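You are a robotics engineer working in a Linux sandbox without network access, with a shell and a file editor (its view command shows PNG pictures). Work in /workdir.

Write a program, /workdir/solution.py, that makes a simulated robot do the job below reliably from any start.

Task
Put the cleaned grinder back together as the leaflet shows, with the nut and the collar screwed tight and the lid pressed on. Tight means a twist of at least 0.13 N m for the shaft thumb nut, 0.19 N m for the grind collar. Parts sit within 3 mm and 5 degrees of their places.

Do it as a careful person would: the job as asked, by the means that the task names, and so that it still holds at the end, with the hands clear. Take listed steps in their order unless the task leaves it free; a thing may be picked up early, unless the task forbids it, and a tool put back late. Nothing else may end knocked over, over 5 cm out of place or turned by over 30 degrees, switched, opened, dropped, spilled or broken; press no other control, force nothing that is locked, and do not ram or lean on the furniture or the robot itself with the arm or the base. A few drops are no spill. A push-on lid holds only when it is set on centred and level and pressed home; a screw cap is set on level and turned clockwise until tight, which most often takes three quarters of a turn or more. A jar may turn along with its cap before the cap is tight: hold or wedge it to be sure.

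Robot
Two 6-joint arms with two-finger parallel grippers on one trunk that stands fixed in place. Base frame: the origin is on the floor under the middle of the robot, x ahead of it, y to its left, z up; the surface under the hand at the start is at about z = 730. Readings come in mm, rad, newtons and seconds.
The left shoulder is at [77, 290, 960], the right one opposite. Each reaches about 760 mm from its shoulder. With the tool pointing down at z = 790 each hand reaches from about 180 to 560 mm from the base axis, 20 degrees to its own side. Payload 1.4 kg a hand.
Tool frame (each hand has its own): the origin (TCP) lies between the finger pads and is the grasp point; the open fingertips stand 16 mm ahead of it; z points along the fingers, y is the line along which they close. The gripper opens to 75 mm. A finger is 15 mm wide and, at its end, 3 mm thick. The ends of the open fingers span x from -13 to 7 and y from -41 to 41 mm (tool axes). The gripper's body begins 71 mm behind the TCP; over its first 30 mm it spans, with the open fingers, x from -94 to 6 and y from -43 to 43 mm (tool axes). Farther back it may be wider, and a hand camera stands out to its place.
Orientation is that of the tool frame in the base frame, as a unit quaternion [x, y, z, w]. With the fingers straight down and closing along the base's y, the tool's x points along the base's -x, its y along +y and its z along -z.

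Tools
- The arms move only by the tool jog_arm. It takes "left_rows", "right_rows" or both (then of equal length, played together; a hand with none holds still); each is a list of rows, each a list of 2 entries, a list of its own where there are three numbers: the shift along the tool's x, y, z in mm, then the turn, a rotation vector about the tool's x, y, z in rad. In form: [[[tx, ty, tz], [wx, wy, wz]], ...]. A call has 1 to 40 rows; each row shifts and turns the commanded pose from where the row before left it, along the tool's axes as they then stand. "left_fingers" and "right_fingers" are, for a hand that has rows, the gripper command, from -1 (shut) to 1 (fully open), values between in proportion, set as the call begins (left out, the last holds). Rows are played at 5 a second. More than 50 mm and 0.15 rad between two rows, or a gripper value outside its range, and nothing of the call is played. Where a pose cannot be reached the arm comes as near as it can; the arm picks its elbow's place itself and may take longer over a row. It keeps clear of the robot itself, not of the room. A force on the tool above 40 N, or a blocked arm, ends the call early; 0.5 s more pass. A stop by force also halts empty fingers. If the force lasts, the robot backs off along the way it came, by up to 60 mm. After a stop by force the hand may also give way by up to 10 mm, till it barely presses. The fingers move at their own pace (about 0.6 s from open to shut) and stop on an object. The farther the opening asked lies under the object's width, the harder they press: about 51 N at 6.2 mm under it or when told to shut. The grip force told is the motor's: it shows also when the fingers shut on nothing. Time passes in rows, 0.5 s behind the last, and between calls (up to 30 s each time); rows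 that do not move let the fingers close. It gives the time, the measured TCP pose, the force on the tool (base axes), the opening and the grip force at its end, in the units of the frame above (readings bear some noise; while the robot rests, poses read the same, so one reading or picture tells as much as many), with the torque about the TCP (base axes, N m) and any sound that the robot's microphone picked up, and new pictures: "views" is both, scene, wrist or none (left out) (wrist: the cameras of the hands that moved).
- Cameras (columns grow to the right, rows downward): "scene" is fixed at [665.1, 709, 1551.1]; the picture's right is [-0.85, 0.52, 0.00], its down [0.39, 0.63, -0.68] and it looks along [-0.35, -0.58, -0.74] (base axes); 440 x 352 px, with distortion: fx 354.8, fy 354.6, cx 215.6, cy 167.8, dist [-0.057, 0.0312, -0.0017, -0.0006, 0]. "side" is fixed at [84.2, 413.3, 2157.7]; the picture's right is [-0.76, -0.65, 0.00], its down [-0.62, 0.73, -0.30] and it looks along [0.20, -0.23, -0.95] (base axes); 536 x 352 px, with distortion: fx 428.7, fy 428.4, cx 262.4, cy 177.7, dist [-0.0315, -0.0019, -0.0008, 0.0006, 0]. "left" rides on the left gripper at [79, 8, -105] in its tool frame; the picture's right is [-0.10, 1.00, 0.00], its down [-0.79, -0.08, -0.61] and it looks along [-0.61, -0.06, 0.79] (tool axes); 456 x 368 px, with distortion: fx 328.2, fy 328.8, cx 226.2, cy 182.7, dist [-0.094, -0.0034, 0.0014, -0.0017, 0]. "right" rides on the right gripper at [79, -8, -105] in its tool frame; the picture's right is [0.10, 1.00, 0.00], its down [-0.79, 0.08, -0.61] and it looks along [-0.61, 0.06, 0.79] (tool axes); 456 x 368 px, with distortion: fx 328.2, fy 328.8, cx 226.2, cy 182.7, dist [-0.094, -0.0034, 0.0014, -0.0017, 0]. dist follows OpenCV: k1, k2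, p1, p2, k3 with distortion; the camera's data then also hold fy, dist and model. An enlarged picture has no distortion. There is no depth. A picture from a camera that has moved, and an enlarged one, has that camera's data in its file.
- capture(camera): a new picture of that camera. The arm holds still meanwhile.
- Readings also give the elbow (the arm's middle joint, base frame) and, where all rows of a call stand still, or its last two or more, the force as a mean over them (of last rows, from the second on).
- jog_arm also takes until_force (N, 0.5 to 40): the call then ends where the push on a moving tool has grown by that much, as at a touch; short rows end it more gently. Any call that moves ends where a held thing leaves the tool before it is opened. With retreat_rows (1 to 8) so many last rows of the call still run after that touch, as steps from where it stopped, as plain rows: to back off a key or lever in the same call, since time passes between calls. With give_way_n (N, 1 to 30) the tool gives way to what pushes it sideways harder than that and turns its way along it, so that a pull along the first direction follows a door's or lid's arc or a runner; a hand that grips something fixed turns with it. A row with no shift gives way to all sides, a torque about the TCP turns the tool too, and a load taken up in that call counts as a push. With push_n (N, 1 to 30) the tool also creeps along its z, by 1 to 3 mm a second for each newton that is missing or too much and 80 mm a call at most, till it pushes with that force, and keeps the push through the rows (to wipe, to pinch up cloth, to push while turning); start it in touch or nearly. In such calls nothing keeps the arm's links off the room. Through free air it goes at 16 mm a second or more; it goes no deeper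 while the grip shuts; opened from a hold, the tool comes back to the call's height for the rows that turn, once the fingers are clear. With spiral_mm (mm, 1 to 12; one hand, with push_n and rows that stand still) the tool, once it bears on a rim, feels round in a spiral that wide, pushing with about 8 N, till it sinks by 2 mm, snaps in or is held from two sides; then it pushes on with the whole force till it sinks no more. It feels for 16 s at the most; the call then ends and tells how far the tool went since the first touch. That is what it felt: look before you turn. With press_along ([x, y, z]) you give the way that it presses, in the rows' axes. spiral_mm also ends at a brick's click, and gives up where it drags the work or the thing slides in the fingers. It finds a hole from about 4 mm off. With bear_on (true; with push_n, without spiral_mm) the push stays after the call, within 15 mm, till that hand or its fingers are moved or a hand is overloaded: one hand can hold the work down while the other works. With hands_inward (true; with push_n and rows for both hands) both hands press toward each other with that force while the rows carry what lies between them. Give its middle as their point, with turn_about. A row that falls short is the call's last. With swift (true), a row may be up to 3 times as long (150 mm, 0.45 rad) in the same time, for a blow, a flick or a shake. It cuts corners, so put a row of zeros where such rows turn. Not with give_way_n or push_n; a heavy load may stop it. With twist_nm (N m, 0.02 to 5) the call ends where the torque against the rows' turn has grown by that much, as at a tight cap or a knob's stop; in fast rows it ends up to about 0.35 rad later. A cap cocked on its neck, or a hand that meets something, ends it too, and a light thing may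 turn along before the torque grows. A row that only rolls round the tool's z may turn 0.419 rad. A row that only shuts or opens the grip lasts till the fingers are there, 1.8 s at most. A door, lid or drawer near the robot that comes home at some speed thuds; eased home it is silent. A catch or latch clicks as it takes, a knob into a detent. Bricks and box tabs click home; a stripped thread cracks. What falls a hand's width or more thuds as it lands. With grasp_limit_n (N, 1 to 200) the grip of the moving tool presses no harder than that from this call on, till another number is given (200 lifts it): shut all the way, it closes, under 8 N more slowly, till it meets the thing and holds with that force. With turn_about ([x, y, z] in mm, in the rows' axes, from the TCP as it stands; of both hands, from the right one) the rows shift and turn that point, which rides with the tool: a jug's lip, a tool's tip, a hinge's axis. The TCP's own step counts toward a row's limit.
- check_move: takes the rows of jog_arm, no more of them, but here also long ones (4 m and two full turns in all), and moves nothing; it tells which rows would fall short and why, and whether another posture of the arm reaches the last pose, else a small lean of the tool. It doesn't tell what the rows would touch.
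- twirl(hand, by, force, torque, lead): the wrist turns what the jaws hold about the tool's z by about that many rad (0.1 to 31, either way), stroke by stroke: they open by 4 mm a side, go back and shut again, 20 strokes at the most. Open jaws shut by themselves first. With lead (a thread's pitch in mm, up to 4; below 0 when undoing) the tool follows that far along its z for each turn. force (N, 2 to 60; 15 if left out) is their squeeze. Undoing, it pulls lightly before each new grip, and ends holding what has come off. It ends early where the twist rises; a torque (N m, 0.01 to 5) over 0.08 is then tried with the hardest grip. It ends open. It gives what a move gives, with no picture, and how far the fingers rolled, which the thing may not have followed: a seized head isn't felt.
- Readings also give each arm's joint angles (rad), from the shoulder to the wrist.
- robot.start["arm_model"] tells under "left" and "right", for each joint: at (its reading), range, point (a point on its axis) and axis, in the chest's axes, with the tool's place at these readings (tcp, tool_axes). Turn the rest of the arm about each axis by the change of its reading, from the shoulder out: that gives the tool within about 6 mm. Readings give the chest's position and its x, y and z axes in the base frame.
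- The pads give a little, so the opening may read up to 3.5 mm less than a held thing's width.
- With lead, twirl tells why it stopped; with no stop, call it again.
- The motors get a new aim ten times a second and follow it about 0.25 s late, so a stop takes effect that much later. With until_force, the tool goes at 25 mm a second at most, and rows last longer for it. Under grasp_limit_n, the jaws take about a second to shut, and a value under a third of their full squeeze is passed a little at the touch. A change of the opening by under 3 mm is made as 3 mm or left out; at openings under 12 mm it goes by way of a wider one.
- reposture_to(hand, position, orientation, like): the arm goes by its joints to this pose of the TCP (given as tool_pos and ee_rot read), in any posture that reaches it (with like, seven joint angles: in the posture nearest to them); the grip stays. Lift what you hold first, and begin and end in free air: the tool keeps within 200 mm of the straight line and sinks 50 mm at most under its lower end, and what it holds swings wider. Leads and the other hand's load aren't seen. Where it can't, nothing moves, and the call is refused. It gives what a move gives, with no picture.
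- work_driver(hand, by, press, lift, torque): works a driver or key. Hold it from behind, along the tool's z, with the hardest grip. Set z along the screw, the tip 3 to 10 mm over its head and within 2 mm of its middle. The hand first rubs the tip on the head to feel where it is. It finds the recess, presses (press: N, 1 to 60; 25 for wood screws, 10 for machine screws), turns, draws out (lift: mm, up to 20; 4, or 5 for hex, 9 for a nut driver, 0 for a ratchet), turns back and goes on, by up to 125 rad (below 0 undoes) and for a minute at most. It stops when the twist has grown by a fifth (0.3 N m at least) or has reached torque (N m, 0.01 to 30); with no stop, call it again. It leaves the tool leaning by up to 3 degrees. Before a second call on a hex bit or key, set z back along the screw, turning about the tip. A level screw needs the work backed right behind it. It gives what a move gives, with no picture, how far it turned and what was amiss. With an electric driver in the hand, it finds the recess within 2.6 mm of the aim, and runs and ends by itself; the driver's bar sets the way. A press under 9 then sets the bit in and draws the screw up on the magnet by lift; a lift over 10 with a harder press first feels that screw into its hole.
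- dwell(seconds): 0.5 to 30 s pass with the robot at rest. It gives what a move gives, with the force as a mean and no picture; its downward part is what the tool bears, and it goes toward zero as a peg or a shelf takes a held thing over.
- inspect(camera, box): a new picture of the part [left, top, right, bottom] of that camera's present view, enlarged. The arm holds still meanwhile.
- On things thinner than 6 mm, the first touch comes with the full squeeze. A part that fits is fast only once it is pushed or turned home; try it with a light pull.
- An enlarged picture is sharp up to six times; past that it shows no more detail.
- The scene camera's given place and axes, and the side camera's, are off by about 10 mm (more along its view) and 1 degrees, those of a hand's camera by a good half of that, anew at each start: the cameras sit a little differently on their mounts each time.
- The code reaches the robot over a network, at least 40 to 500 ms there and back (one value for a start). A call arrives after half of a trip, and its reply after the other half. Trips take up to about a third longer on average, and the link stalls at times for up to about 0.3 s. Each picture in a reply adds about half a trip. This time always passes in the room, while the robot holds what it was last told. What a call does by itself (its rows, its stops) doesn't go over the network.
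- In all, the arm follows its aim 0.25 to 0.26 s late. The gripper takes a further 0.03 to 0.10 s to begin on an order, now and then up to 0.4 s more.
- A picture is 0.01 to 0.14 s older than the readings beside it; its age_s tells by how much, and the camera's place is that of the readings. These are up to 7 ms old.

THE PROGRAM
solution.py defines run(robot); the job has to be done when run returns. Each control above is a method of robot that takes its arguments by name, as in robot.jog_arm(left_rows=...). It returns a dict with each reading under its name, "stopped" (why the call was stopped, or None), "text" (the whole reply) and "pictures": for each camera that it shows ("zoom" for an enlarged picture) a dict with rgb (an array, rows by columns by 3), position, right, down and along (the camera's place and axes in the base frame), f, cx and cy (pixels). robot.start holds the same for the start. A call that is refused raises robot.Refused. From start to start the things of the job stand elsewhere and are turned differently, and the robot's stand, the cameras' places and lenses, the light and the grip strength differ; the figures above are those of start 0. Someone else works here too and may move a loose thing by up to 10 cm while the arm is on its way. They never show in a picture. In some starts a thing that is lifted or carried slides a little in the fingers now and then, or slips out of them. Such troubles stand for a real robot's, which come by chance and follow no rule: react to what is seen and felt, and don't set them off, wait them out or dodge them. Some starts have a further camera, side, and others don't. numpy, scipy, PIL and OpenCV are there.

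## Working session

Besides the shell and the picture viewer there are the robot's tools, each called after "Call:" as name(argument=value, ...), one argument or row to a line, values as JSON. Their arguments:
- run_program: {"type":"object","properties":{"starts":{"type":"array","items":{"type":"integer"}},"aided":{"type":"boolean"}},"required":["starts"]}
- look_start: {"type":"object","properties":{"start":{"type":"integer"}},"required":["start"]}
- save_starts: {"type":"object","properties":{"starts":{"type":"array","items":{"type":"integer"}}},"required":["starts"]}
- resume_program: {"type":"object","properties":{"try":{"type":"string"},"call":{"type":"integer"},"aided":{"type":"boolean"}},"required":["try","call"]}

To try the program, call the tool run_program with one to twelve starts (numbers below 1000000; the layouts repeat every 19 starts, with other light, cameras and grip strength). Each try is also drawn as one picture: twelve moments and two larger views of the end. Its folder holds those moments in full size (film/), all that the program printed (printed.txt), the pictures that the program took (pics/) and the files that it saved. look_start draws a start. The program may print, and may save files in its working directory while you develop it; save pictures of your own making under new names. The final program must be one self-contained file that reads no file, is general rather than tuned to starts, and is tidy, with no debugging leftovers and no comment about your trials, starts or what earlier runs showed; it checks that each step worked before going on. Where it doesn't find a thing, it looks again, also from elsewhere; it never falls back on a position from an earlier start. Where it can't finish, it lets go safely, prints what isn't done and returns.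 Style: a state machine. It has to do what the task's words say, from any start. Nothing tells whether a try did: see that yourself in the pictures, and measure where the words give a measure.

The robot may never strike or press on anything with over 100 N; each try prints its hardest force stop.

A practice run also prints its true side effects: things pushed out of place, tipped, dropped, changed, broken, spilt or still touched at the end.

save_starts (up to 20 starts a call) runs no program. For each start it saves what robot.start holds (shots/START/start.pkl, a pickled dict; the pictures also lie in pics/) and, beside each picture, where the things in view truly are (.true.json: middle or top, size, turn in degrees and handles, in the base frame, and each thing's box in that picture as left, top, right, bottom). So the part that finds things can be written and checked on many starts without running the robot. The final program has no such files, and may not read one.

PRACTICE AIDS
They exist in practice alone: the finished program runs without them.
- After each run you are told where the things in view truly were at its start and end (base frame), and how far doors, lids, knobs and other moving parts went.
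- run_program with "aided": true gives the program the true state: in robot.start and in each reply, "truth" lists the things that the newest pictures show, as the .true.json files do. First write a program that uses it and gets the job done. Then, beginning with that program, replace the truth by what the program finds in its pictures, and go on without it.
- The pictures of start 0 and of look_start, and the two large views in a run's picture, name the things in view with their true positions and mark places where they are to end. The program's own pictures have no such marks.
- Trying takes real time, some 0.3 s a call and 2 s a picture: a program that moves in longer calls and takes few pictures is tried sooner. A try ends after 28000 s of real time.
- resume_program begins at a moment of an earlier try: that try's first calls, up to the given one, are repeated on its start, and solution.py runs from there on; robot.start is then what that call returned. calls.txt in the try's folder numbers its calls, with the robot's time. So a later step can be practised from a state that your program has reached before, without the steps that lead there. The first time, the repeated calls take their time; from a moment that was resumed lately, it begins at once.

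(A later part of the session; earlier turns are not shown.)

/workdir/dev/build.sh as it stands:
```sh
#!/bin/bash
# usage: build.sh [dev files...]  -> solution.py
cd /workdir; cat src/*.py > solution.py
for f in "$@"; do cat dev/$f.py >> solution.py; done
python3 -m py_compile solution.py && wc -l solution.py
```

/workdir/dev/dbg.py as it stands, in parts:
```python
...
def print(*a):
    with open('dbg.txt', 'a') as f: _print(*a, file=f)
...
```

```bash
cd /workdir; grep -n -i -A6 '"hopper"' src/c_models.py | head -30; sed -n 1,60p src/c_models.py
```

```text
196:    "hopper": turned([(18.7, 0), (22, 0), (22, 7), (28.5, 7), (28.5, 36), (25.8, 36), (25.8, 22), (18.7, 11.7)],
197-                     (3,), (0, 1, 3, 4, 5, 7)),
198-    "bellows": turned([(22.5, 0), (25, 0), (25, 6), (27.8, 6), (28, 38), (22.5, 38)], (3,), (0, 1, 3, 4, 5)),
199-    "lid": turned([(0, 0), (21.5, 0), (21.5, 5), (28.5, 5), (28.5, 15), (26.5, 18), (0, 18)], (3,), (1, 3, 4, 5)),
200-}
201-# The stand as something that hides things: shape, pose and margin.
202-STAND = (SHAPES["trunk"], shift(6, 0, 7), 3.0)


# ---------------------------------------------------------------- the hand, the grinder and its parts

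TABLE, BOARD = 730.0, 740.0
TURN = 2 * math.pi

# Sections of a finger: z, front x, back x, and from half the opening out: pad, front edge, back edge.
FINGER = np.array([(16.0, 6.95, -3.3, -0.57, 2.8, 2.8), (-10.55, 7.0, -27.85, 0.89, 7.65, 6.6),
                   (-34.0, 7.2, -49.5, 2.18, 17.15, 14.1), (-52.4, 7.45, -70.0, 3.2, 24.6, 21.0),
                   (-70.2, 7.9, -85.0, 4.2, 24.0, 21.0)])
HAND_BALLS = np.array([(x, y, z, 8) for x in np.linspace(-87, -1, 8) for y in np.linspace(-36, 36, 7) for z in (-78, -94)] +
                      [(x, y, z, radius) for x, z, radius in ((71, -107, 19), (90, -112, 14)) for y in (-16, 0, 16)] +
                      [(-44, 0, -115, 35), (-44, 0, -150, 35), (-85, 0, -118, 28), (50, 0, -132, 16), (15, 0, -148, 16)], float)
# The hand as the robot's own check for collisions sees it.
COARSE_HAND = np.array([(x, side * y, z, r) for side in (1, -1) for x, y, z, r in (
    (-9, 39, 9, 19), (5, 56, -40, 12), (-20, 63, -70, 14), (-74, 52, -58, 19), (-35, 55, -31, 13),
    (-35, 5, -140, 37), (32, 5, -140, 17), (71, 13, -107, 17), (90, 16, -112, 13))], float)
PAD = np.array([0.5, 0.0, 13.0])


@functools.lru_cache(64)
def hand_shape(gap):
    """The gripper, with the edges that its own camera sees."""
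    shape = Shape()
    for side in (1, -1):
        levels = [[(x, side * (gap / 2 + y), z) for x, y in ((front, pad), (front, thick), (back, thin), (back, pad))]
                  for z, front, back, pad, thick, thin in FINGER]
        for lower, upper in zip(levels, levels[1:]):
            shape.hull(lower + upper)
        shape.path([level[1] for level in levels])
        shape.path([level[3] for level in levels[:3]])
        shape.edge(np.linspace(levels[0][0], levels[0][1], 8)[1:-1], [(0, 1, 0)] * 6)
    shape.box((-96, 11), (-62, 62), (-101, -66), shown=False)
    shape.lathe([(0, -200), (30, -200), (30, -101), (0, -101)], centre=(-44, 0))
    return shape


@functools.lru_cache(64)
def hand_balls(gap):
    """The gripper as balls (x, y, z, radius) for testing room; they grow with the distance from the tips."""
    balls = []
    for k, z in enumerate(np.r_[17, 14, 11, 8:-68:-3.5]):
        front, _, pad, thick, thin = (np.interp(-z, -FINGER[:, 0], FINGER[:, column]) for column in range(1, 6))
        back = z - 25.5
        inner = int((front - back) / (3.5 + 0.15 * (17 - z))) if k < 5 or k % 2 else 0
        for share in np.linspace(0, 1, 2 + inner):
            for y in (pad, thick + share * (thin - thick)):
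                balls += [(front + share * (back - front), side * (gap / 2 + y), z, 0.03 * (17 - z)) for side in (1, -1)]
    return np.vstack([balls, HAND_BALLS])


def turned(profile, sides=(), rims=None, period=0.0):
    shape = Shape(1.0, period)
    shape.lathe(profile, [i for i, (r, _) in enumerate(profile) if r] if rims is None else rims, sides)
    return shape


def rounded(x, half_x, half_y, radius):
    """Outline of a rectangle with round corners whose middle is at (x, 0)."""
```

```bash
cd /workdir; cp -r src bak/src_0340; dev/build.sh; python3 dev/lint.py | grep -v "unused local" | head; sed -n 1,60p solution.py; grep -n "print(" solution.py; awk 'length>130' solution.py | wc -l
```

```text
2993 solution.py
stored never loaded set()
unknown attrs set()
longest line 144
"""Put the cleaned coffee grinder back together as its leaflet shows.

Lengths are in mm and angles in rad.  Poses are 4 x 4 matrices in the base frame.
"""
import contextlib
import copy
import functools
import itertools
import math
from dataclasses import dataclass

import cv2
import numpy as np
from scipy import linalg, ndimage
from scipy.spatial import ConvexHull
from scipy.spatial.distance import cdist
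from scipy.spatial.transform import Rotation

UP = np.array([0.0, 0.0, 1.0])
DEG = math.pi / 180
RANDOM = np.random.default_rng(1)


# ---------------------------------------------------------------- geometry

def rotation(vector):
    return cv2.Rodrigues(np.array(vector, float))[0]


def rotvec(matrix):
    return Rotation.from_matrix(matrix[:3, :3]).as_rotvec()


def pose(turn=None, place=(0, 0, 0)):
    result = np.eye(4)
    if turn is not None:
        result[:3, :3] = turn
    result[:3, 3] = place
    return result


def shift(x=0.0, y=0.0, z=0.0):
    return pose(None, (x, y, z))


def spin(x=0.0, y=0.0, z=0.0):
    return pose(rotation((x, y, z)))


def twist(six):
    """The pose of a shift (first three numbers) and a rotation vector (last three)."""
    return pose(rotation(six[3:6]), six[:3])


def inverse(frame):
    return pose(frame[:3, :3].T, -frame[:3, :3].T @ frame[:3, 3])


def apply(frame, points):
    return np.asarray(points, float) @ frame[:3, :3].T + frame[:3, 3]
2410:def footprint(votes, outline, yaw=0.0, seam=4):
2421:    rates = [footprint(votes, outline, yaw) for yaw in yaws]
2669:        rates = footprint(votes_from(views, likes, cells[..., 2])[0], rounded(0, *[radius - 2] * 3), 0, 2) * self.vacant()
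2803:        print(f"Setback: {setback}.")
2940:        print(f"The {self.part.kind} is in its place.")
2982:        print("Not done: " + ", ".join(sorted(left, key=[*RECIPES, "everything"].index)) + ".")
7
```

Call:
run_program(
  starts=[57,61,62,67,68,71,72,73,75,59],
  aided=false,
)

```text
start 57: the program ran to its end; ended at 1305 s after 902 calls; force stops 0; side effects: none; picture: runs/052_start57/film.png
truly, at the start (base frame, mm): blue grinder body middle [488.0, 5.0, 827.0], turned 82.0 degrees; catch cup middle [401.0, 115.0, 769.0], turned -82.0 degrees; grinder chute middle [319.0, 210.0, 757.0], turned -172.0 degrees; brass sweeper middle [320.0, 375.0, 746.0], turned 147.0 degrees; cone burr middle [455.0, 465.0, 738.0], turned -162.0 degrees; white spacer middle [414.0, 368.0, 750.0], turned -89.0 degrees; carrier spring middle [436.0, 203.0, 747.0], turned 21.0 degrees; carrier spring middle [381.0, 213.0, 747.0], turned 127.0 degrees; carrier spring middle [420.0, 168.0, 747.0], turned 62.0 degrees; red burr carrier middle [509.0, 194.0, 752.0], turned -105.0 degrees; ring burr middle [599.0, 362.0, 750.0], turned 118.0 degrees; orange bean guard middle [535.0, -393.0, 755.0], turned -7.0 degrees; blue hopper middle [407.0, -345.0, 758.0], turned 101.0 degrees; rubber bellows middle [596.0, -112.0, 759.0], turned -8.0 degrees; shaft thumb nut middle [499.0, 344.0, 746.0], turned -7.0 degrees; grind collar middle [379.0, -141.0, 762.0], turned 137.0 degrees
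truly, at the end (base frame, mm): blue grinder body middle [487.0, 5.0, 827.0], turned 82.0 degrees; catch cup middle [538.0, -1.0, 793.0], turned -99.0 degrees; grinder chute middle [520.0, 0.0, 848.0], turned 82.0 degrees; brass sweeper middle [449.0, 10.0, 876.0], turned 129.0 degrees; white spacer middle [450.0, 10.0, 901.0], turned -139.0 degrees; carrier spring middle [471.0, 38.0, 877.0], turned -19.0 degrees; carrier spring middle [415.0, 15.0, 877.0], turned 52.0 degrees; carrier spring middle [463.0, -22.0, 877.0], turned 35.0 degrees; red burr carrier middle [451.0, 5.0, 888.0], turned -157.0 degrees; ring burr middle [449.0, 10.0, 894.0], turned 82.0 degrees; orange bean guard middle [450.0, 11.0, 923.0], turned 42.0 degrees; blue hopper middle [449.0, 11.0, 937.0], turned 140.0 degrees; rubber bellows middle [449.0, 10.0, 968.0], turned 19.0 degrees; shaft thumb nut middle [450.0, 10.0, 909.0], turned -65.0 degrees; grind collar middle [450.0, 10.0, 904.0], turned -23.0 degrees; walnut bellows lid middle [449.0, 10.0, 992.0], turned -170.0 degrees
The cup is in its place.
The chute is in its place.
Setback: the sweeper is not where it was.
The sweeper is in its place.
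The cone is in its place.
The spacer is in its place.
The nut is in its place.
The spring is in its place.
The spring is in its place.
The spring is in its place.
The carrier is in its place.
The ring is in its place.
The collar is in its place.
The guard is in its place.
The hopper is in its place.
The bellows is in its place.
The lid is in its place.

start 61: the program ran to its end; ended at 1630 s after 1042 calls; force stops 0; side effects: none; picture: runs/052_start61/film.png
truly, at the start (base frame, mm): blue grinder body middle [545.0, -17.0, 827.0], turned -114.0 degrees; catch cup middle [450.0, 125.0, 769.0], turned -90.0 degrees; grinder chute middle [444.0, 210.0, 761.0], turned -90.0 degrees; brass sweeper middle [634.0, 361.0, 746.0], turned -16.0 degrees; cone burr middle [411.0, 303.0, 748.0], turned -30.0 degrees; white spacer middle [530.0, 370.0, 750.0], turned -90.0 degrees; carrier spring middle [479.0, 170.0, 747.0], turned -164.0 degrees; carrier spring middle [525.0, 143.0, 747.0], turned 38.0 degrees; carrier spring middle [530.0, 249.0, 747.0], turned -83.0 degrees; red burr carrier middle [594.0, 188.0, 752.0], turned -7.0 degrees; ring burr middle [467.0, 458.0, 741.0], turned -64.0 degrees; orange bean guard middle [447.0, -292.0, 755.0], turned 88.0 degrees; blue hopper middle [408.0, -414.0, 758.0], turned -35.0 degrees; rubber bellows middle [690.0, -176.0, 759.0], turned 77.0 degrees; shaft thumb nut middle [408.0, 244.0, 746.0], turned -179.0 degrees; grind collar middle [454.0, -203.0, 762.0], turned 92.0 degrees
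truly, at the end (base frame, mm): blue grinder body middle [545.0, -17.0, 827.0], turned -114.0 degrees; catch cup middle [498.0, 3.0, 793.0], turned -92.0 degrees; grinder chute middle [516.0, -3.0, 848.0], turned -114.0 degrees; brass sweeper middle [580.0, -32.0, 876.0], turned -39.0 degrees; cone burr middle [580.0, -32.0, 890.0], turned -69.0 degrees; white spacer middle [581.0, -32.0, 901.0], turned -131.0 degrees; carrier spring middle [612.0, -47.0, 877.0], turned -129.0 degrees; carrier spring middle [577.0, 2.0, 877.0], turned 40.0 degrees; carrier spring middle [552.0, -52.0, 877.0], turned -121.0 degrees; red burr carrier middle [579.0, -26.0, 888.0], turned 6.0 degrees; ring burr middle [579.0, -31.0, 894.0], turned -126.0 degrees; orange bean guard middle [580.0, -32.0, 923.0], turned 107.0 degrees; blue hopper middle [579.0, -33.0, 937.0], turned 2.0 degrees; rubber bellows middle [580.0, -33.0, 968.0], turned 86.0 degrees; shaft thumb nut middle [580.0, -32.0, 909.0], turned 111.0 degrees; grind collar middle [580.0, -32.0, 904.0], turned -75.0 degrees
The cup is in its place.
The chute is in its place.
The sweeper is in its place.
The cone is in its place.
The spacer is in its place.
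The nut is in its place.
The spring is in its place.
The spring is in its place.
The spring is in its place.
The carrier is in its place.
Setback: the ring is not where it was.
The ring is in its place.
The collar is in its place.
The guard is in its place.
The hopper is in its place.
The bellows is in its place.
The lid is in its place.

start 62: the program ran to its end; ended at 1673 s after 1135 calls; force stops 0; side effects: none; picture: runs/052_start62/film.png
truly, at the start (base frame, mm): blue grinder body middle [477.0, 45.0, 827.0], turned -90.0 degrees; catch cup middle [429.0, 161.0, 769.0], turned -138.0 degrees; grinder chute middle [302.0, 195.0, 741.0], turned -177.0 degrees; brass sweeper middle [344.0, 427.0, 746.0], turned -87.0 degrees; cone burr middle [566.0, 398.0, 748.0], turned 152.0 degrees; white spacer middle [480.0, 420.0, 750.0], turned -90.0 degrees; carrier spring middle [544.0, 217.0, 747.0], turned -147.0 degrees; carrier spring middle [476.0, 265.0, 747.0], turned -15.0 degrees; carrier spring middle [481.0, 300.0, 747.0], turned 26.0 degrees; red burr carrier middle [591.0, 156.0, 752.0], turned 93.0 degrees; ring burr middle [446.0, 487.0, 746.0], turned -177.0 degrees; orange bean guard middle [614.0, -284.0, 755.0], turned 63.0 degrees; blue hopper middle [381.0, -303.0, 758.0], turned -18.0 degrees; rubber bellows middle [523.0, -169.0, 759.0], turned -166.0 degrees; shaft thumb nut middle [508.0, 522.0, 736.0], turned 24.0 degrees; grind collar middle [415.0, -105.0, 762.0], turned -90.0 degrees
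truly, at the end (base frame, mm): blue grinder body middle [477.0, 45.0, 827.0], turned -90.0 degrees; catch cup middle [425.0, 45.0, 793.0], turned 98.0 degrees; grinder chute middle [444.0, 45.0, 848.0], turned -90.0 degrees; brass sweeper middle [515.0, 45.0, 876.0], turned -152.0 degrees; cone burr middle [515.0, 45.0, 890.0], turned 105.0 degrees; white spacer middle [515.0, 45.0, 901.0], turned -151.0 degrees; carrier spring middle [549.0, 45.0, 877.0], turned 126.0 degrees; carrier spring middle [498.0, 75.0, 877.0], turned 1.0 degrees; carrier spring middle [497.0, 15.0, 877.0], turned 5.0 degrees; red burr carrier middle [512.0, 50.0, 888.0], turned 29.0 degrees; ring burr middle [514.0, 45.0, 894.0], turned 79.0 degrees; orange bean guard middle [515.0, 45.0, 923.0], turned 90.0 degrees; blue hopper middle [515.0, 45.0, 937.0], turned 14.0 degrees; rubber bellows middle [514.0, 45.0, 968.0], turned -156.0 degrees; shaft thumb nut middle [515.0, 45.0, 909.0], turned -67.0 degrees; grind collar middle [515.0, 45.0, 904.0], turned 114.0 degrees
Setback: not found: nut.
The cup is in its place.
The chute is in its place.
The sweeper is in its place.
The cone is in its place.
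The spacer is in its place.
The nut is in its place.
The spring is in its place.
The spring is in its place.
The spring is in its place.
Setback: the carrier is not where it was.
The carrier is in its place.
The ring is in its place.
The collar is in its place.
The guard is in its place.
The hopper is in its place.
The bellows is in its place.
The lid is in its place.

start 67: the program ran to its end; ended at 1801 s after 726 calls; force stops 0; side effects: none; picture: runs/052_start67/film.png
truly, at the start (base frame, mm): blue grinder body middle [477.0, -5.0, 827.0], turned -90.0 degrees; catch cup middle [447.0, 97.0, 769.0], turned 12.0 degrees; grinder chute middle [677.0, 65.0, 744.0], turned 138.0 degrees; brass sweeper middle [335.0, 370.0, 744.0], turned -123.0 degrees; cone burr middle [548.0, 441.0, 738.0], turned 43.0 degrees; white spacer middle [480.0, 370.0, 750.0], turned -90.0 degrees; carrier spring middle [467.0, 237.0, 747.0], turned 180.0 degrees; carrier spring middle [505.0, 198.0, 747.0], turned 170.0 degrees; red burr carrier middle [575.0, 115.0, 752.0], turned 21.0 degrees; ring burr middle [348.0, 451.0, 741.0], turned -147.0 degrees; orange bean guard middle [331.0, -258.0, 752.0], turned 163.0 degrees; blue hopper middle [636.0, -331.0, 758.0], turned 169.0 degrees; rubber bellows middle [670.0, -220.0, 757.0], turned 101.0 degrees; shaft thumb nut middle [553.0, 374.0, 746.0], turned 9.0 degrees; grind collar middle [415.0, -155.0, 762.0], turned -90.0 degrees; walnut bellows lid middle [549.0, -352.0, 749.0], turned -139.0 degrees
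truly, at the end (base frame, mm): blue grinder body middle [477.0, -5.0, 827.0], turned -90.0 degrees; catch cup middle [686.0, 139.0, 757.0], turned -3.0 degrees; grinder chute middle [685.0, 70.0, 741.0], turned 73.0 degrees; brass sweeper middle [335.0, 370.0, 744.0], turned -123.0 degrees; cone burr middle [548.0, 441.0, 738.0], turned 43.0 degrees; white spacer middle [480.0, 370.0, 750.0], turned -90.0 degrees; carrier spring middle [505.0, 198.0, 747.0], turned 170.0 degrees; red burr carrier middle [575.0, 115.0, 752.0], turned 21.0 degrees; ring burr middle [348.0, 451.0, 741.0], turned -147.0 degrees; orange bean guard middle [331.0, -258.0, 752.0], turned 163.0 degrees; blue hopper middle [636.0, -331.0, 758.0], turned 169.0 degrees; rubber bellows middle [670.0, -220.0, 757.0], turned 101.0 degrees; shaft thumb nut middle [553.0, 374.0, 746.0], turned 9.0 degrees; grind collar middle [415.0, -155.0, 762.0], turned -90.0 degrees; walnut bellows lid middle [549.0, -352.0, 749.0], turned -139.0 degrees
The cup is in its place.
Setback: no clear way for the left arm.
Setback: the chute cannot be taken as planned.
Setback: the chute is not where it was.
Setback: the chute is not where it was.
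Setback: the chute is not where it was.
Setback: the chute is not where it was.
Setback: not found: chute.
Setback: not found: chute.
Setback: the chute is not where it was.
Setback: not found: chute.
Setback: not found: chute.
Setback: the chute is not where it was.
Setback: not found: chute.
Not done: chute, sweeper, cone, spacer, nut, spring, spring, spring, carrier, ring, collar, guard, hopper, bellows, lid.

start 68: the program ran to its end; ended at 1443 s after 967 calls; force stops 0; side effects: none; picture: runs/052_start68/film.png
truly, at the start (base frame, mm): blue grinder body middle [377.0, -5.0, 827.0], turned -90.0 degrees; catch cup middle [352.0, 194.0, 769.0], turned -95.0 degrees; grinder chute middle [494.0, -8.0, 757.0], turned 177.0 degrees; brass sweeper middle [221.0, 369.0, 741.0], turned 139.0 degrees; cone burr middle [314.0, 322.0, 748.0], turned -79.0 degrees; white spacer middle [380.0, 370.0, 750.0], turned -90.0 degrees; carrier spring middle [339.0, 262.0, 747.0], turned -48.0 degrees; carrier spring middle [455.0, 119.0, 747.0], turned 48.0 degrees; carrier spring middle [389.0, 141.0, 747.0], turned -172.0 degrees; red burr carrier middle [482.0, 179.0, 752.0], turned -169.0 degrees; ring burr middle [492.0, 410.0, 751.0], turned -111.0 degrees; orange bean guard middle [227.0, -267.0, 751.0], turned 127.0 degrees; blue hopper middle [357.0, -307.0, 758.0], turned -165.0 degrees; rubber bellows middle [435.0, -216.0, 759.0], turned 87.0 degrees; shaft thumb nut middle [222.0, 292.0, 736.0], turned -46.0 degrees; grind collar middle [328.0, -134.0, 762.0], turned -72.0 degrees
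truly, at the end (base frame, mm): blue grinder body middle [377.0, -5.0, 827.0], turned -90.0 degrees; catch cup middle [325.0, -4.0, 793.0], turned -75.0 degrees; grinder chute middle [344.0, -5.0, 848.0], turned -90.0 degrees; brass sweeper middle [415.0, -6.0, 876.0], turned -15.0 degrees; cone burr middle [415.0, -5.0, 890.0], turned -131.0 degrees; white spacer middle [415.0, -5.0, 901.0], turned -151.0 degrees; carrier spring middle [398.0, -35.0, 877.0], turned -85.0 degrees; carrier spring middle [450.0, -6.0, 877.0], turned -15.0 degrees; carrier spring middle [397.0, 25.0, 877.0], turned 172.0 degrees; red burr carrier middle [411.0, -10.0, 888.0], turned 150.0 degrees; ring burr middle [414.0, -5.0, 894.0], turned -166.0 degrees; orange bean guard middle [414.0, -5.0, 923.0], turned 54.0 degrees; blue hopper middle [415.0, -5.0, 937.0], turned -122.0 degrees; rubber bellows middle [415.0, -5.0, 968.0], turned 123.0 degrees; shaft thumb nut middle [415.0, -5.0, 909.0], turned -76.0 degrees; grind collar middle [415.0, -5.0, 904.0], turned 127.0 degrees
The cup is in its place.
Setback: no clear way for the left arm.
The chute is in its place.
The sweeper is in its place.
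The cone is in its place.
The spacer is in its place.
The nut is in its place.
Setback: the spring is not where it was.
The spring is in its place.
The spring is in its place.
The spring is in its place.
The carrier is in its place.
The ring is in its place.
The collar is in its place.
The guard is in its place.
The hopper is in its place.
The bellows is in its place.
The lid is in its place.

start 71: the program ran to its end; ended at 1349 s after 888 calls; force stops 0; side effects: none; picture: runs/052_start71/film.png
truly, at the start (base frame, mm): blue grinder body middle [321.0, 93.0, 827.0], turned -110.0 degrees; catch cup middle [300.0, 225.0, 769.0], turned -90.0 degrees; grinder chute middle [243.0, 271.0, 757.0], turned 176.0 degrees; brass sweeper middle [373.0, 574.0, 736.0], turned -82.0 degrees; cone burr middle [566.0, 379.0, 746.0], turned -89.0 degrees; white spacer middle [380.0, 470.0, 750.0], turned -90.0 degrees; carrier spring middle [365.0, 222.0, 747.0], turned -23.0 degrees; carrier spring middle [372.0, 356.0, 747.0], turned 131.0 degrees; red burr carrier middle [505.0, 250.0, 752.0], turned -104.0 degrees; ring burr middle [454.0, 391.0, 751.0], turned 36.0 degrees; orange bean guard middle [268.0, -219.0, 755.0], turned -137.0 degrees; blue hopper middle [268.0, -306.0, 758.0], turned 19.0 degrees; rubber bellows middle [417.0, -61.0, 759.0], turned 146.0 degrees; shaft thumb nut middle [441.0, 501.0, 746.0], turned -114.0 degrees; grind collar middle [315.0, -55.0, 762.0], turned -90.0 degrees; walnut bellows lid middle [373.0, -165.0, 749.0], turned -83.0 degrees
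truly, at the end (base frame, mm): blue grinder body middle [321.0, 93.0, 827.0], turned -111.0 degrees; catch cup middle [273.0, 112.0, 793.0], turned -96.0 degrees; grinder chute middle [291.0, 105.0, 848.0], turned -111.0 degrees; brass sweeper middle [357.0, 80.0, 876.0], turned 158.0 degrees; cone burr middle [358.0, 80.0, 890.0], turned -136.0 degrees; white spacer middle [357.0, 80.0, 901.0], turned -158.0 degrees; carrier spring middle [330.0, 58.0, 877.0], turned -60.0 degrees; carrier spring middle [352.0, 115.0, 877.0], turned 139.0 degrees; red burr carrier middle [362.0, 78.0, 888.0], turned -111.0 degrees; ring burr middle [356.0, 80.0, 894.0], turned -13.0 degrees; orange bean guard middle [358.0, 80.0, 924.0], turned -98.0 degrees; blue hopper middle [356.0, 80.0, 937.0], turned 8.0 degrees; rubber bellows middle [356.0, 81.0, 968.0], turned 152.0 degrees; shaft thumb nut middle [357.0, 80.0, 909.0], turned 164.0 degrees; grind collar middle [357.0, 80.0, 905.0], turned -144.0 degrees; walnut bellows lid middle [356.0, 81.0, 993.0], turned -64.0 degrees
The cup is in its place.
The chute is in its place.
Setback: the sweeper is not where it was.
The sweeper is in its place.
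Setback: the cone is not where it was.
The cone is in its place.
The spacer is in its place.
The nut is in its place.
The spring is in its place.
The spring is in its place.
The spring is in its place.
The carrier is in its place.
The ring is in its place.
The collar is in its place.
The guard is in its place.
The hopper is in its place.
The bellows is in its place.
The lid is in its place.

start 72: the program ran to its end; ended at 1393 s after 974 calls; force stops 0; side effects: none; picture: runs/052_start72/film.png
truly, at the start (base frame, mm): blue grinder body middle [434.0, 98.0, 827.0], turned -89.0 degrees; catch cup middle [359.0, 355.0, 769.0], turned -44.0 degrees; grinder chute middle [299.0, 52.0, 750.0], turned -84.0 degrees; brass sweeper middle [284.0, 439.0, 744.0], turned -174.0 degrees; cone burr middle [275.0, 355.0, 738.0], turned 60.0 degrees; white spacer middle [428.0, 473.0, 750.0], turned -89.0 degrees; carrier spring middle [496.0, 268.0, 747.0], turned 79.0 degrees; carrier spring middle [481.0, 215.0, 747.0], turned -180.0 degrees; carrier spring middle [479.0, 190.0, 747.0], turned -32.0 degrees; red burr carrier middle [390.0, 228.0, 752.0], turned -24.0 degrees; ring burr middle [496.0, 431.0, 751.0], turned 117.0 degrees; orange bean guard middle [516.0, -300.0, 755.0], turned -75.0 degrees; blue hopper middle [320.0, -244.0, 758.0], turned 104.0 degrees; rubber bellows middle [571.0, -99.0, 759.0], turned 13.0 degrees; shaft thumb nut middle [347.0, 499.0, 746.0], turned 65.0 degrees; grind collar middle [410.0, -90.0, 762.0], turned -3.0 degrees
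truly, at the end (base frame, mm): blue grinder body middle [434.0, 97.0, 827.0], turned -89.0 degrees; catch cup middle [383.0, 96.0, 793.0], turned 161.0 degrees; grinder chute middle [401.0, 96.0, 848.0], turned -89.0 degrees; brass sweeper middle [472.0, 99.0, 876.0], turned 46.0 degrees; cone burr middle [472.0, 98.0, 890.0], turned -71.0 degrees; white spacer middle [471.0, 98.0, 901.0], turned -152.0 degrees; carrier spring middle [507.0, 98.0, 877.0], turned 148.0 degrees; carrier spring middle [455.0, 68.0, 877.0], turned 164.0 degrees; carrier spring middle [454.0, 128.0, 877.0], turned 18.0 degrees; red burr carrier middle [477.0, 99.0, 888.0], turned -89.0 degrees; ring burr middle [471.0, 99.0, 894.0], turned 74.0 degrees; orange bean guard middle [472.0, 98.0, 924.0], turned -21.0 degrees; blue hopper middle [472.0, 99.0, 937.0], turned 141.0 degrees; rubber bellows middle [472.0, 99.0, 968.0], turned 34.0 degrees; shaft thumb nut middle [472.0, 98.0, 909.0], turned -31.0 degrees; grind collar middle [472.0, 98.0, 905.0], turned 10.0 degrees
The cup is in its place.
The chute is in its place.
The sweeper is in its place.
The cone is in its place.
The spacer is in its place.
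The nut is in its place.
The spring is in its place.
The spring is in its place.
Setback: the left arm was stopped: stopped in row 12 (left hand): the held thing left the tool; the commanded pose is now the measured one.
The spring is in its place.
The carrier is in its place.
The ring is in its place.
The collar is in its place.
The guard is in its place.
The hopper is in its place.
The bellows is in its place.
The lid is in its place.

start 73: the program ran to its end; ended at 1840 s after 1025 calls; force stops 0; side effects: none; picture: runs/052_start73/film.png
truly, at the start (base frame, mm): blue grinder body middle [448.0, -36.0, 827.0], turned 7.0 degrees; catch cup middle [431.0, 167.0, 769.0], turned 116.0 degrees; grinder chute middle [692.0, 231.0, 741.0], turned 160.0 degrees; brass sweeper middle [396.0, 349.0, 746.0], turned 139.0 degrees; cone burr middle [496.0, 340.0, 748.0], turned -108.0 degrees; white spacer middle [475.0, 398.0, 750.0], turned -89.0 degrees; carrier spring middle [470.0, 245.0, 747.0], turned 86.0 degrees; carrier spring middle [495.0, 102.0, 747.0], turned 6.0 degrees; carrier spring middle [543.0, 126.0, 747.0], turned 89.0 degrees; red burr carrier middle [528.0, 221.0, 752.0], turned 88.0 degrees; ring burr middle [612.0, 416.0, 751.0], turned 28.0 degrees; orange bean guard middle [484.0, -263.0, 755.0], turned 146.0 degrees; blue hopper middle [353.0, -313.0, 758.0], turned 12.0 degrees; rubber bellows middle [576.0, -85.0, 759.0], turned -160.0 degrees; shaft thumb nut middle [362.0, 511.0, 736.0], turned 33.0 degrees; grind collar middle [676.0, -52.0, 760.0], turned 84.0 degrees
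truly, at the end (base frame, mm): blue grinder body middle [448.0, -36.0, 827.0], turned 7.0 degrees; catch cup middle [455.0, -86.0, 793.0], turned 129.0 degrees; grinder chute middle [451.0, -69.0, 848.0], turned 7.0 degrees; brass sweeper middle [443.0, 2.0, 876.0], turned 82.0 degrees; cone burr middle [443.0, 2.0, 890.0], turned -149.0 degrees; white spacer middle [443.0, 2.0, 901.0], turned -145.0 degrees; carrier spring middle [415.0, -20.0, 877.0], turned 51.0 degrees; carrier spring middle [475.0, -11.0, 877.0], turned 156.0 degrees; red burr carrier middle [439.0, -1.0, 888.0], turned 126.0 degrees; ring burr middle [443.0, 2.0, 894.0], turned -34.0 degrees; orange bean guard middle [443.0, 1.0, 924.0], turned 167.0 degrees; blue hopper middle [443.0, 2.0, 937.0], turned 57.0 degrees; rubber bellows middle [442.0, 3.0, 968.0], turned -155.0 degrees; shaft thumb nut middle [443.0, 2.0, 909.0], turned -74.0 degrees; grind collar middle [443.0, 2.0, 905.0], turned 107.0 degrees; walnut bellows lid middle [442.0, 3.0, 992.0], turned -95.0 degrees
The cup is in its place.
The chute is in its place.
The sweeper is in its place.
The cone is in its place.
The spacer is in its place.
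The nut is in its place.
The spring is in its place.
The spring is in its place.
The spring is in its place.
Setback: the right arm was stopped: stopped (left hand): the held thing left the tool; the commanded pose is now the measured one.
The carrier is in its place.
Setback: the left arm was stopped: stopped (left hand): the held thing left the tool; the commanded pose is now the measured one.
Setback: the left arm was stopped: stopped in row 9 (left hand): the held thing left the tool; the commanded pose is now the measured one.
The ring is in its place.
The collar is in its place.
The guard is in its place.
The hopper is in its place.
The bellows is in its place.
Setback: the right arm was stopped: stopped in row 5 (right hand): the held thing left the tool; the commanded pose is now the measured one.
The lid is in its place.

start 75: the program ran to its end; ended at 1218 s after 880 calls; force stops 0; side effects: none; picture: runs/052_start75/film.png
truly, at the start (base frame, mm): blue grinder body middle [377.0, -5.0, 827.0], turned -90.0 degrees; catch cup middle [314.0, 145.0, 769.0], turned 92.0 degrees; grinder chute middle [295.0, 231.0, 757.0], turned -6.0 degrees; brass sweeper middle [366.0, 495.0, 736.0], turned -62.0 degrees; cone burr middle [228.0, 294.0, 744.0], turned 107.0 degrees; white spacer middle [380.0, 370.0, 750.0], turned -90.0 degrees; carrier spring middle [387.0, 260.0, 747.0], turned -58.0 degrees; carrier spring middle [414.0, 128.0, 747.0], turned -78.0 degrees; carrier spring middle [485.0, 99.0, 747.0], turned 159.0 degrees; red burr carrier middle [486.0, 198.0, 752.0], turned 162.0 degrees; ring burr middle [439.0, 425.0, 748.0], turned 91.0 degrees; orange bean guard middle [247.0, -428.0, 751.0], turned -97.0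 degrees; blue hopper middle [226.0, -281.0, 754.0], turned 116.0 degrees; rubber bellows middle [516.0, -181.0, 759.0], turned -25.0 degrees; shaft thumb nut middle [293.0, 509.0, 736.0], turned 131.0 degrees; grind collar middle [315.0, -155.0, 762.0], turned -90.0 degrees
truly, at the end (base frame, mm): blue grinder body middle [377.0, -5.0, 827.0], turned -90.0 degrees; catch cup middle [326.0, -5.0, 793.0], turned 121.0 degrees; grinder chute middle [344.0, -5.0, 848.0], turned -90.0 degrees; brass sweeper middle [414.0, -5.0, 876.0], turned -121.0 degrees; cone burr middle [414.0, -5.0, 890.0], turned -35.0 degrees; white spacer middle [415.0, -5.0, 901.0], turned -153.0 degrees; carrier spring middle [397.0, -35.0, 877.0], turned -60.0 degrees; carrier spring middle [397.0, 25.0, 877.0], turned -86.0 degrees; carrier spring middle [449.0, -5.0, 877.0], turned 91.0 degrees; red burr carrier middle [412.0, -10.0, 888.0], turned 150.0 degrees; ring burr middle [414.0, -5.0, 894.0], turned -37.0 degrees; orange bean guard middle [415.0, -5.0, 924.0], turned 45.0 degrees; blue hopper middle [414.0, -5.0, 937.0], turned 43.0 degrees; rubber bellows middle [415.0, -6.0, 968.0], turned 6.0 degrees; shaft thumb nut middle [415.0, -5.0, 909.0], turned 33.0 degrees; grind collar middle [415.0, -5.0, 905.0], turned -150.0 degrees
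Setback: the cup is not where it was.
The cup is in its place.
The chute is in its place.
The sweeper is in its place.
The cone is in its place.
The spacer is in its place.
The nut is in its place.
The spring is in its place.
The spring is in its place.
The spring is in its place.
The carrier is in its place.
The ring is in its place.
The collar is in its place.
The guard is in its place.
The hopper is in its place.
The bellows is in its place.
The lid is in its place.

start 59: the program ran to its end; ended at 1267 s after 880 calls; force stops 0; side effects: none; picture: runs/052_start59/film.png
truly, at the start (base frame, mm): blue grinder body middle [336.0, -18.0, 822.0], turned -105.0 degrees; catch cup middle [499.0, 49.0, 769.0], turned -75.0 degrees; grinder chute middle [257.0, 111.0, 741.0], turned -151.0 degrees; brass sweeper middle [609.0, 326.0, 746.0], turned 51.0 degrees; cone burr middle [598.0, 236.0, 748.0], turned -168.0 degrees; white spacer middle [430.0, 370.0, 750.0], turned -90.0 degrees; carrier spring middle [426.0, 240.0, 747.0], turned 47.0 degrees; carrier spring middle [488.0, 166.0, 747.0], turned -54.0 degrees; carrier spring middle [435.0, 164.0, 747.0], turned -15.0 degrees; red burr carrier middle [550.0, 165.0, 752.0], turned -90.0 degrees; ring burr middle [482.0, 381.0, 751.0], turned 176.0 degrees; orange bean guard middle [603.0, -283.0, 755.0], turned -24.0 degrees; blue hopper middle [324.0, -309.0, 758.0], turned -168.0 degrees; rubber bellows middle [479.0, -175.0, 759.0], turned 61.0 degrees; shaft thumb nut middle [547.0, 401.0, 746.0], turned -128.0 degrees; grind collar middle [365.0, -155.0, 762.0], turned -90.0 degrees
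truly, at the end (base frame, mm): blue grinder body middle [335.0, -17.0, 822.0], turned -105.0 degrees; catch cup middle [287.0, -4.0, 785.0], turned 150.0 degrees; grinder chute middle [302.0, -8.0, 841.0], turned -105.0 degrees; brass sweeper middle [368.0, -27.0, 874.0], turned 0.0 degrees; cone burr middle [367.0, -26.0, 888.0], turned 149.0 degrees; white spacer middle [367.0, -26.0, 898.0], turned -150.0 degrees; carrier spring middle [359.0, 7.0, 873.0], turned 65.0 degrees; carrier spring middle [401.0, -36.0, 877.0], turned 4.0 degrees; carrier spring middle [344.0, -50.0, 873.0], turned 13.0 degrees; red burr carrier middle [372.0, -28.0, 886.0], turned -106.0 degrees; ring burr middle [366.0, -26.0, 891.0], turned 114.0 degrees; orange bean guard middle [365.0, -26.0, 921.0], turned 21.0 degrees; blue hopper middle [364.0, -25.0, 934.0], turned -116.0 degrees; rubber bellows middle [362.0, -25.0, 965.0], turned 90.0 degrees; shaft thumb nut middle [366.0, -26.0, 906.0], turned 151.0 degrees; grind collar middle [367.0, -26.0, 902.0], turned 119.0 degrees
The cup is in its place.
The chute is in its place.
The sweeper is in its place.
The cone is in its place.
The spacer is in its place.
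The nut is in its place.
Setback: the spring is not where it was.
The spring is in its place.
The spring is in its place.
The spring is in its place.
The carrier is in its place.
The ring is in its place.
The collar is in its place.
The guard is in its place.
The hopper is in its place.
The bellows is in its place.
The lid is in its place.
```

View /workdir/runs/052_start67/film.png

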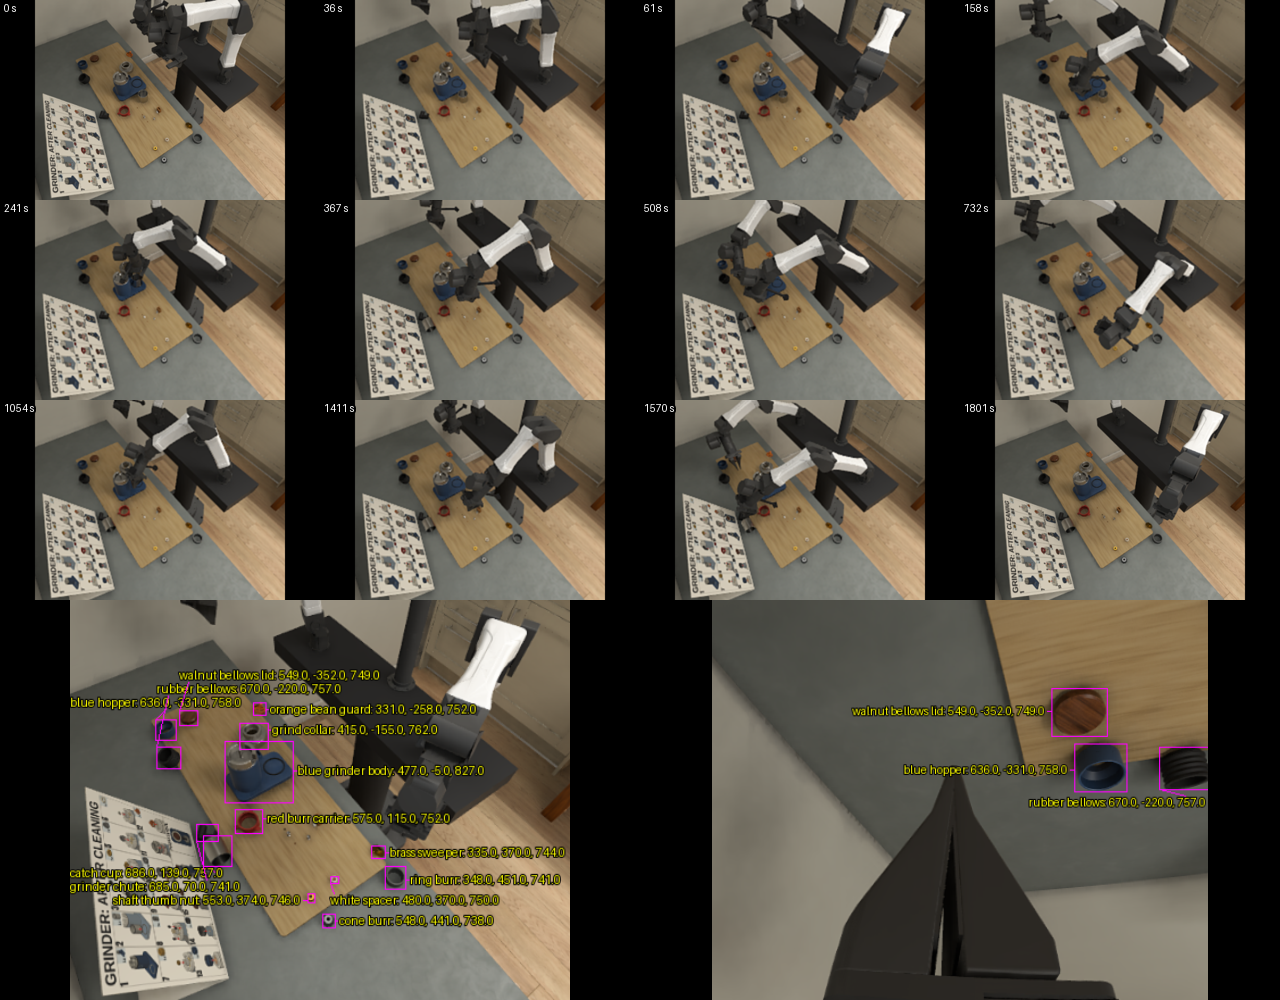

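```bash
cd /workdir; cp solution.py bak/solution_052.py; ls runs/052_start67 runs/052_start67/film; ls runs/052_start67/pics | wc -l; head -c 1500 runs/052_start67/calls.txt; grep -n -i "thud\|stopped\|heard" runs/052_start67/calls.txt | head -20
```

```text
runs/052_start67:
calls.txt
film
film.png
pics
printed.txt
solution.py

runs/052_start67/film:
00_0s.png
01_36s.png
02_61s.png
03_158s.png
04_241s.png
05_367s.png
06_508s.png
07_732s.png
08_1054s.png
09_1411s.png
10_1570s.png
11_1801s.png
998
1 1.3 s reposture_to
2 4.6 s jog_arm
3 5.6 s reposture_to
4 8.7 s jog_arm
5 9.0 s inspect
6 9.5 s inspect
7 10.0 s inspect
8 10.4 s inspect
9 13.7 s jog_arm
10 14.0 s inspect
11 14.5 s inspect
12 15.0 s inspect
13 15.4 s inspect
14 18.9 s jog_arm
15 19.2 s inspect
16 19.7 s inspect
17 20.2 s inspect
18 20.6 s inspect
19 25.5 s jog_arm
20 25.9 s inspect
21 26.3 s inspect
22 26.9 s inspect
23 27.3 s inspect
24 30.8 s jog_arm
25 31.0 s inspect
26 31.5 s inspect
27 31.9 s inspect
28 32.4 s inspect
29 35.9 s jog_arm
30 36.2 s inspect
31 36.6 s inspect
32 37.1 s inspect
33 37.6 s inspect
34 41.8 s jog_arm
35 44.3 s jog_arm
36 44.6 s inspect
37 45.0 s inspect
38 45.6 s inspect
39 46.1 s inspect
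40 49.4 s jog_arm
41 49.7 s inspect
42 50.1 s inspect
43 50.6 s inspect
44 51.1 s inspect
45 54.5 s jog_arm
46 54.8 s inspect
47 55.4 s inspect
48 55.8 s inspect
49 56.3 s inspect
50 61.1 s jog_arm
51 61.5 s inspect
52 62.0 s inspect
53 62.5 s inspect
54 62.9 s inspect
55 66.5 s jog_arm
56 66.7 s inspect
57 67.2 s inspect
58 67.7 s inspect
59 68.2 s inspect
60 71.7 s jog_arm
61 72.0 s inspect
62 72.5 s inspect
63 73.1 s inspect
64 73.5 s inspect
65 106.8 s jog_arm
66 107.1 s inspect
67 107.6 s inspect
68 108.1 s inspect
69 108.5 s inspect
70 115.2 s jog_arm
71 115.5 s inspect
72 115.9 s inspect
73 116.4 s inspect
74 116.9 s inspect
75 136.2 s jog_arm
76 136.5 s inspect
77 137.2 s inspect
78 137.7 s inspect
79 138.1 s inspect
80 158.1 s jog_arm
81 158.4 s inspect
82 158.9 s inspect
83 159.4 s 
```

```bash
cd /workdir; python3 -c "
from PIL import Image
import glob
fs=sorted(glob.glob('runs/052_start67/film/*.png'))
ims=[Image.open(f) for f in (fs[0],fs[3],fs[4],fs[5],fs[6],fs[11])]
print(ims[0].size)
w,h=ims[0].size
o=Image.new('RGB',(3*w,2*h))
for i,m in enumerate(ims): o.paste(m,(i%3*w,i//3*h))
o.save('tmp/a.png')"; sed -n 80,215p runs/052_start67/calls.txt | awk '{printf "%s:%s:%s ", $1,$2,substr($4,1,3)}'; ls runs/052_start67/pics | sed -n 100,220p | grep png | tr '\n' ' '; cat dev/sheet.py
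```

```text
(640, 400)
80:158.1:jog 81:158.4:ins 82:158.9:ins 83:159.4:ins 84:159.8:ins 85:176.7:jog 86:177.0:ins 87:179.1:jog 88:180.3:jog 89:181.7:jog 90:183.1:jog 91:184.7:jog 92:185.9:jog 93:187.1:jog 94:188.7:jog 95:189.8:rep 96:192.5:jog 97:192.8:ins 98:198.8:jog 99:199.1:ins 100:200.0:che 101:203.4:jog 102:206.0:jog 103:206.3:ins 104:207.1:ins 105:207.9:ins 106:209.6:ins 107:212.6:jog 108:212.9:ins 109:213.8:ins 110:215.6:ins 111:216.2:ins 112:219.4:jog 113:219.7:ins 114:220.3:ins 115:223.5:jog 116:223.9:ins 117:224.5:ins 118:226.7:jog 119:227.0:ins 120:227.8:ins 121:229.3:jog 122:230.6:jog 123:230.9:ins 124:232.0:ins 125:240.9:jog 126:242.5:jog 127:243.5:jog 128:244.9:jog 129:246.1:jog 130:254.7:jog 131:254.9:ins 132:255.6:ins 133:259.4:jog 134:259.7:ins 135:260.3:ins 136:263.5:jog 137:264.7:jog 138:266.5:jog 139:268.0:jog 140:269.1:jog 141:273.5:jog 142:274.8:jog 143:276.2:jog 144:277.2:jog 145:278.2:rep 146:280.3:jog 147:280.6:ins 148:281.1:ins 149:281.5:ins 150:282.0:ins 151:305.9:jog 152:306.2:ins 153:306.6:ins 154:307.1:ins 155:307.6:ins 156:329.3:jog 157:329.6:ins 158:330.1:ins 159:330.6:ins 160:331.1:ins 161:347.8:jog 162:348.2:ins 163:348.7:ins 164:349.1:ins 165:349.6:ins 166:358.4:jog 167:358.7:ins 168:359.2:ins 169:359.6:ins 170:360.1:ins 171:363.6:jog 172:363.9:ins 173:364.5:ins 174:365.0:ins 175:365.4:ins 176:367.1:rep 177:370.8:jog 178:371.2:ins 179:371.7:ins 180:372.2:ins 181:372.6:ins 182:399.0:jog 183:399.4:ins 184:399.9:ins 185:400.4:ins 186:400.8:ins 187:404.6:jog 188:404.9:ins 189:405.4:ins 190:405.9:ins 191:406.4:ins 192:410.5:jog 193:410.8:ins 194:411.3:ins 195:411.8:ins 196:412.3:ins 197:416.2:jog 198:416.5:ins 199:417.0:ins 200:417.5:ins 201:418.0:ins 202:437.9:rep 203:440.5:jog 204:440.8:ins 205:441.4:ins 206:444.1:jog 207:445.4:jog 208:447.5:jog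 209:448.9:jog 210:450.2:jog 211:451.2:rep 212:454.0:jog 213:457.6:jog 214:457.9:ins 215:458.3:ins 074_zoom.png 075_zoom.png 076_zoom.png 079_zoom.png 080_zoom.png 081_zoom.png 082_zoom.png 085_zoom.png 086_zoom.png 087_zoom.png 088_zoom.png 091_zoom.png 092_zoom.png 093_zoom.png 094_zoom.png 097_zoom.png 098_zoom.png 099_zoom.png 100_zoom.png 103_zoom.png 115_zoom.png 118_zoom.png 122_zoom.png 123_zoom.png 124_zoom.png 125_zoom.png 128_zoom.png 129_zoom.png 130_zoom.png 131_zoom.png 133_zoom.png 134_zoom.png 137_zoom.png 138_zoom.png 140_zoom.png 141_zoom.png 144_zoom.png 145_zoom.png 154_zoom.png 155_zoom.png 157_zoom.png 158_zoom.png 171_zoom.png 172_zoom.png 173_zoom.png 174_zoom.png 177_zoom.png 178_zoom.png 179_zoom.png 180_zoom.png 183_zoom.png 184_zoom.png 185_zoom.png 186_zoom.png 189_zoom.png 190_zoom.png 191_zoom.png 192_zoom.png 194_zoom.png 195_zoom.png 196_zoom.png import sys,glob,cv2,numpy as np
# usage: sheet.py RUN[_start] "1,2,5-8" cols scale
d=sorted(glob.glob('/workdir/runs/%s*'%sys.argv[1]))[0]; ns=[]
for p in sys.argv[2].split(','):
    a=p.split('-'); ns+=list(range(int(a[0]),int(a[-1])+1))
cols=int(sys.argv[3]) if len(sys.argv)>3 else 3; sc=float(sys.argv[4]) if len(sys.argv)>4 else 0.7
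W,H=int(684*sc),int(560*sc)
ims=[cv2.resize(cv2.imread('%s/dbg/%03d.jpg'%(d,n)),(W,H),interpolation=cv2.INTER_AREA) for n in ns if glob.glob('%s/dbg/%03d.jpg'%(d,n))]
ims+=[ims[0]*0]*(-len(ims)%cols)
cv2.imwrite('/workdir/tmp/a.png',np.vstack([np.hstack(ims[i:i+cols]) for i in range(0,len(ims),cols)]))
```

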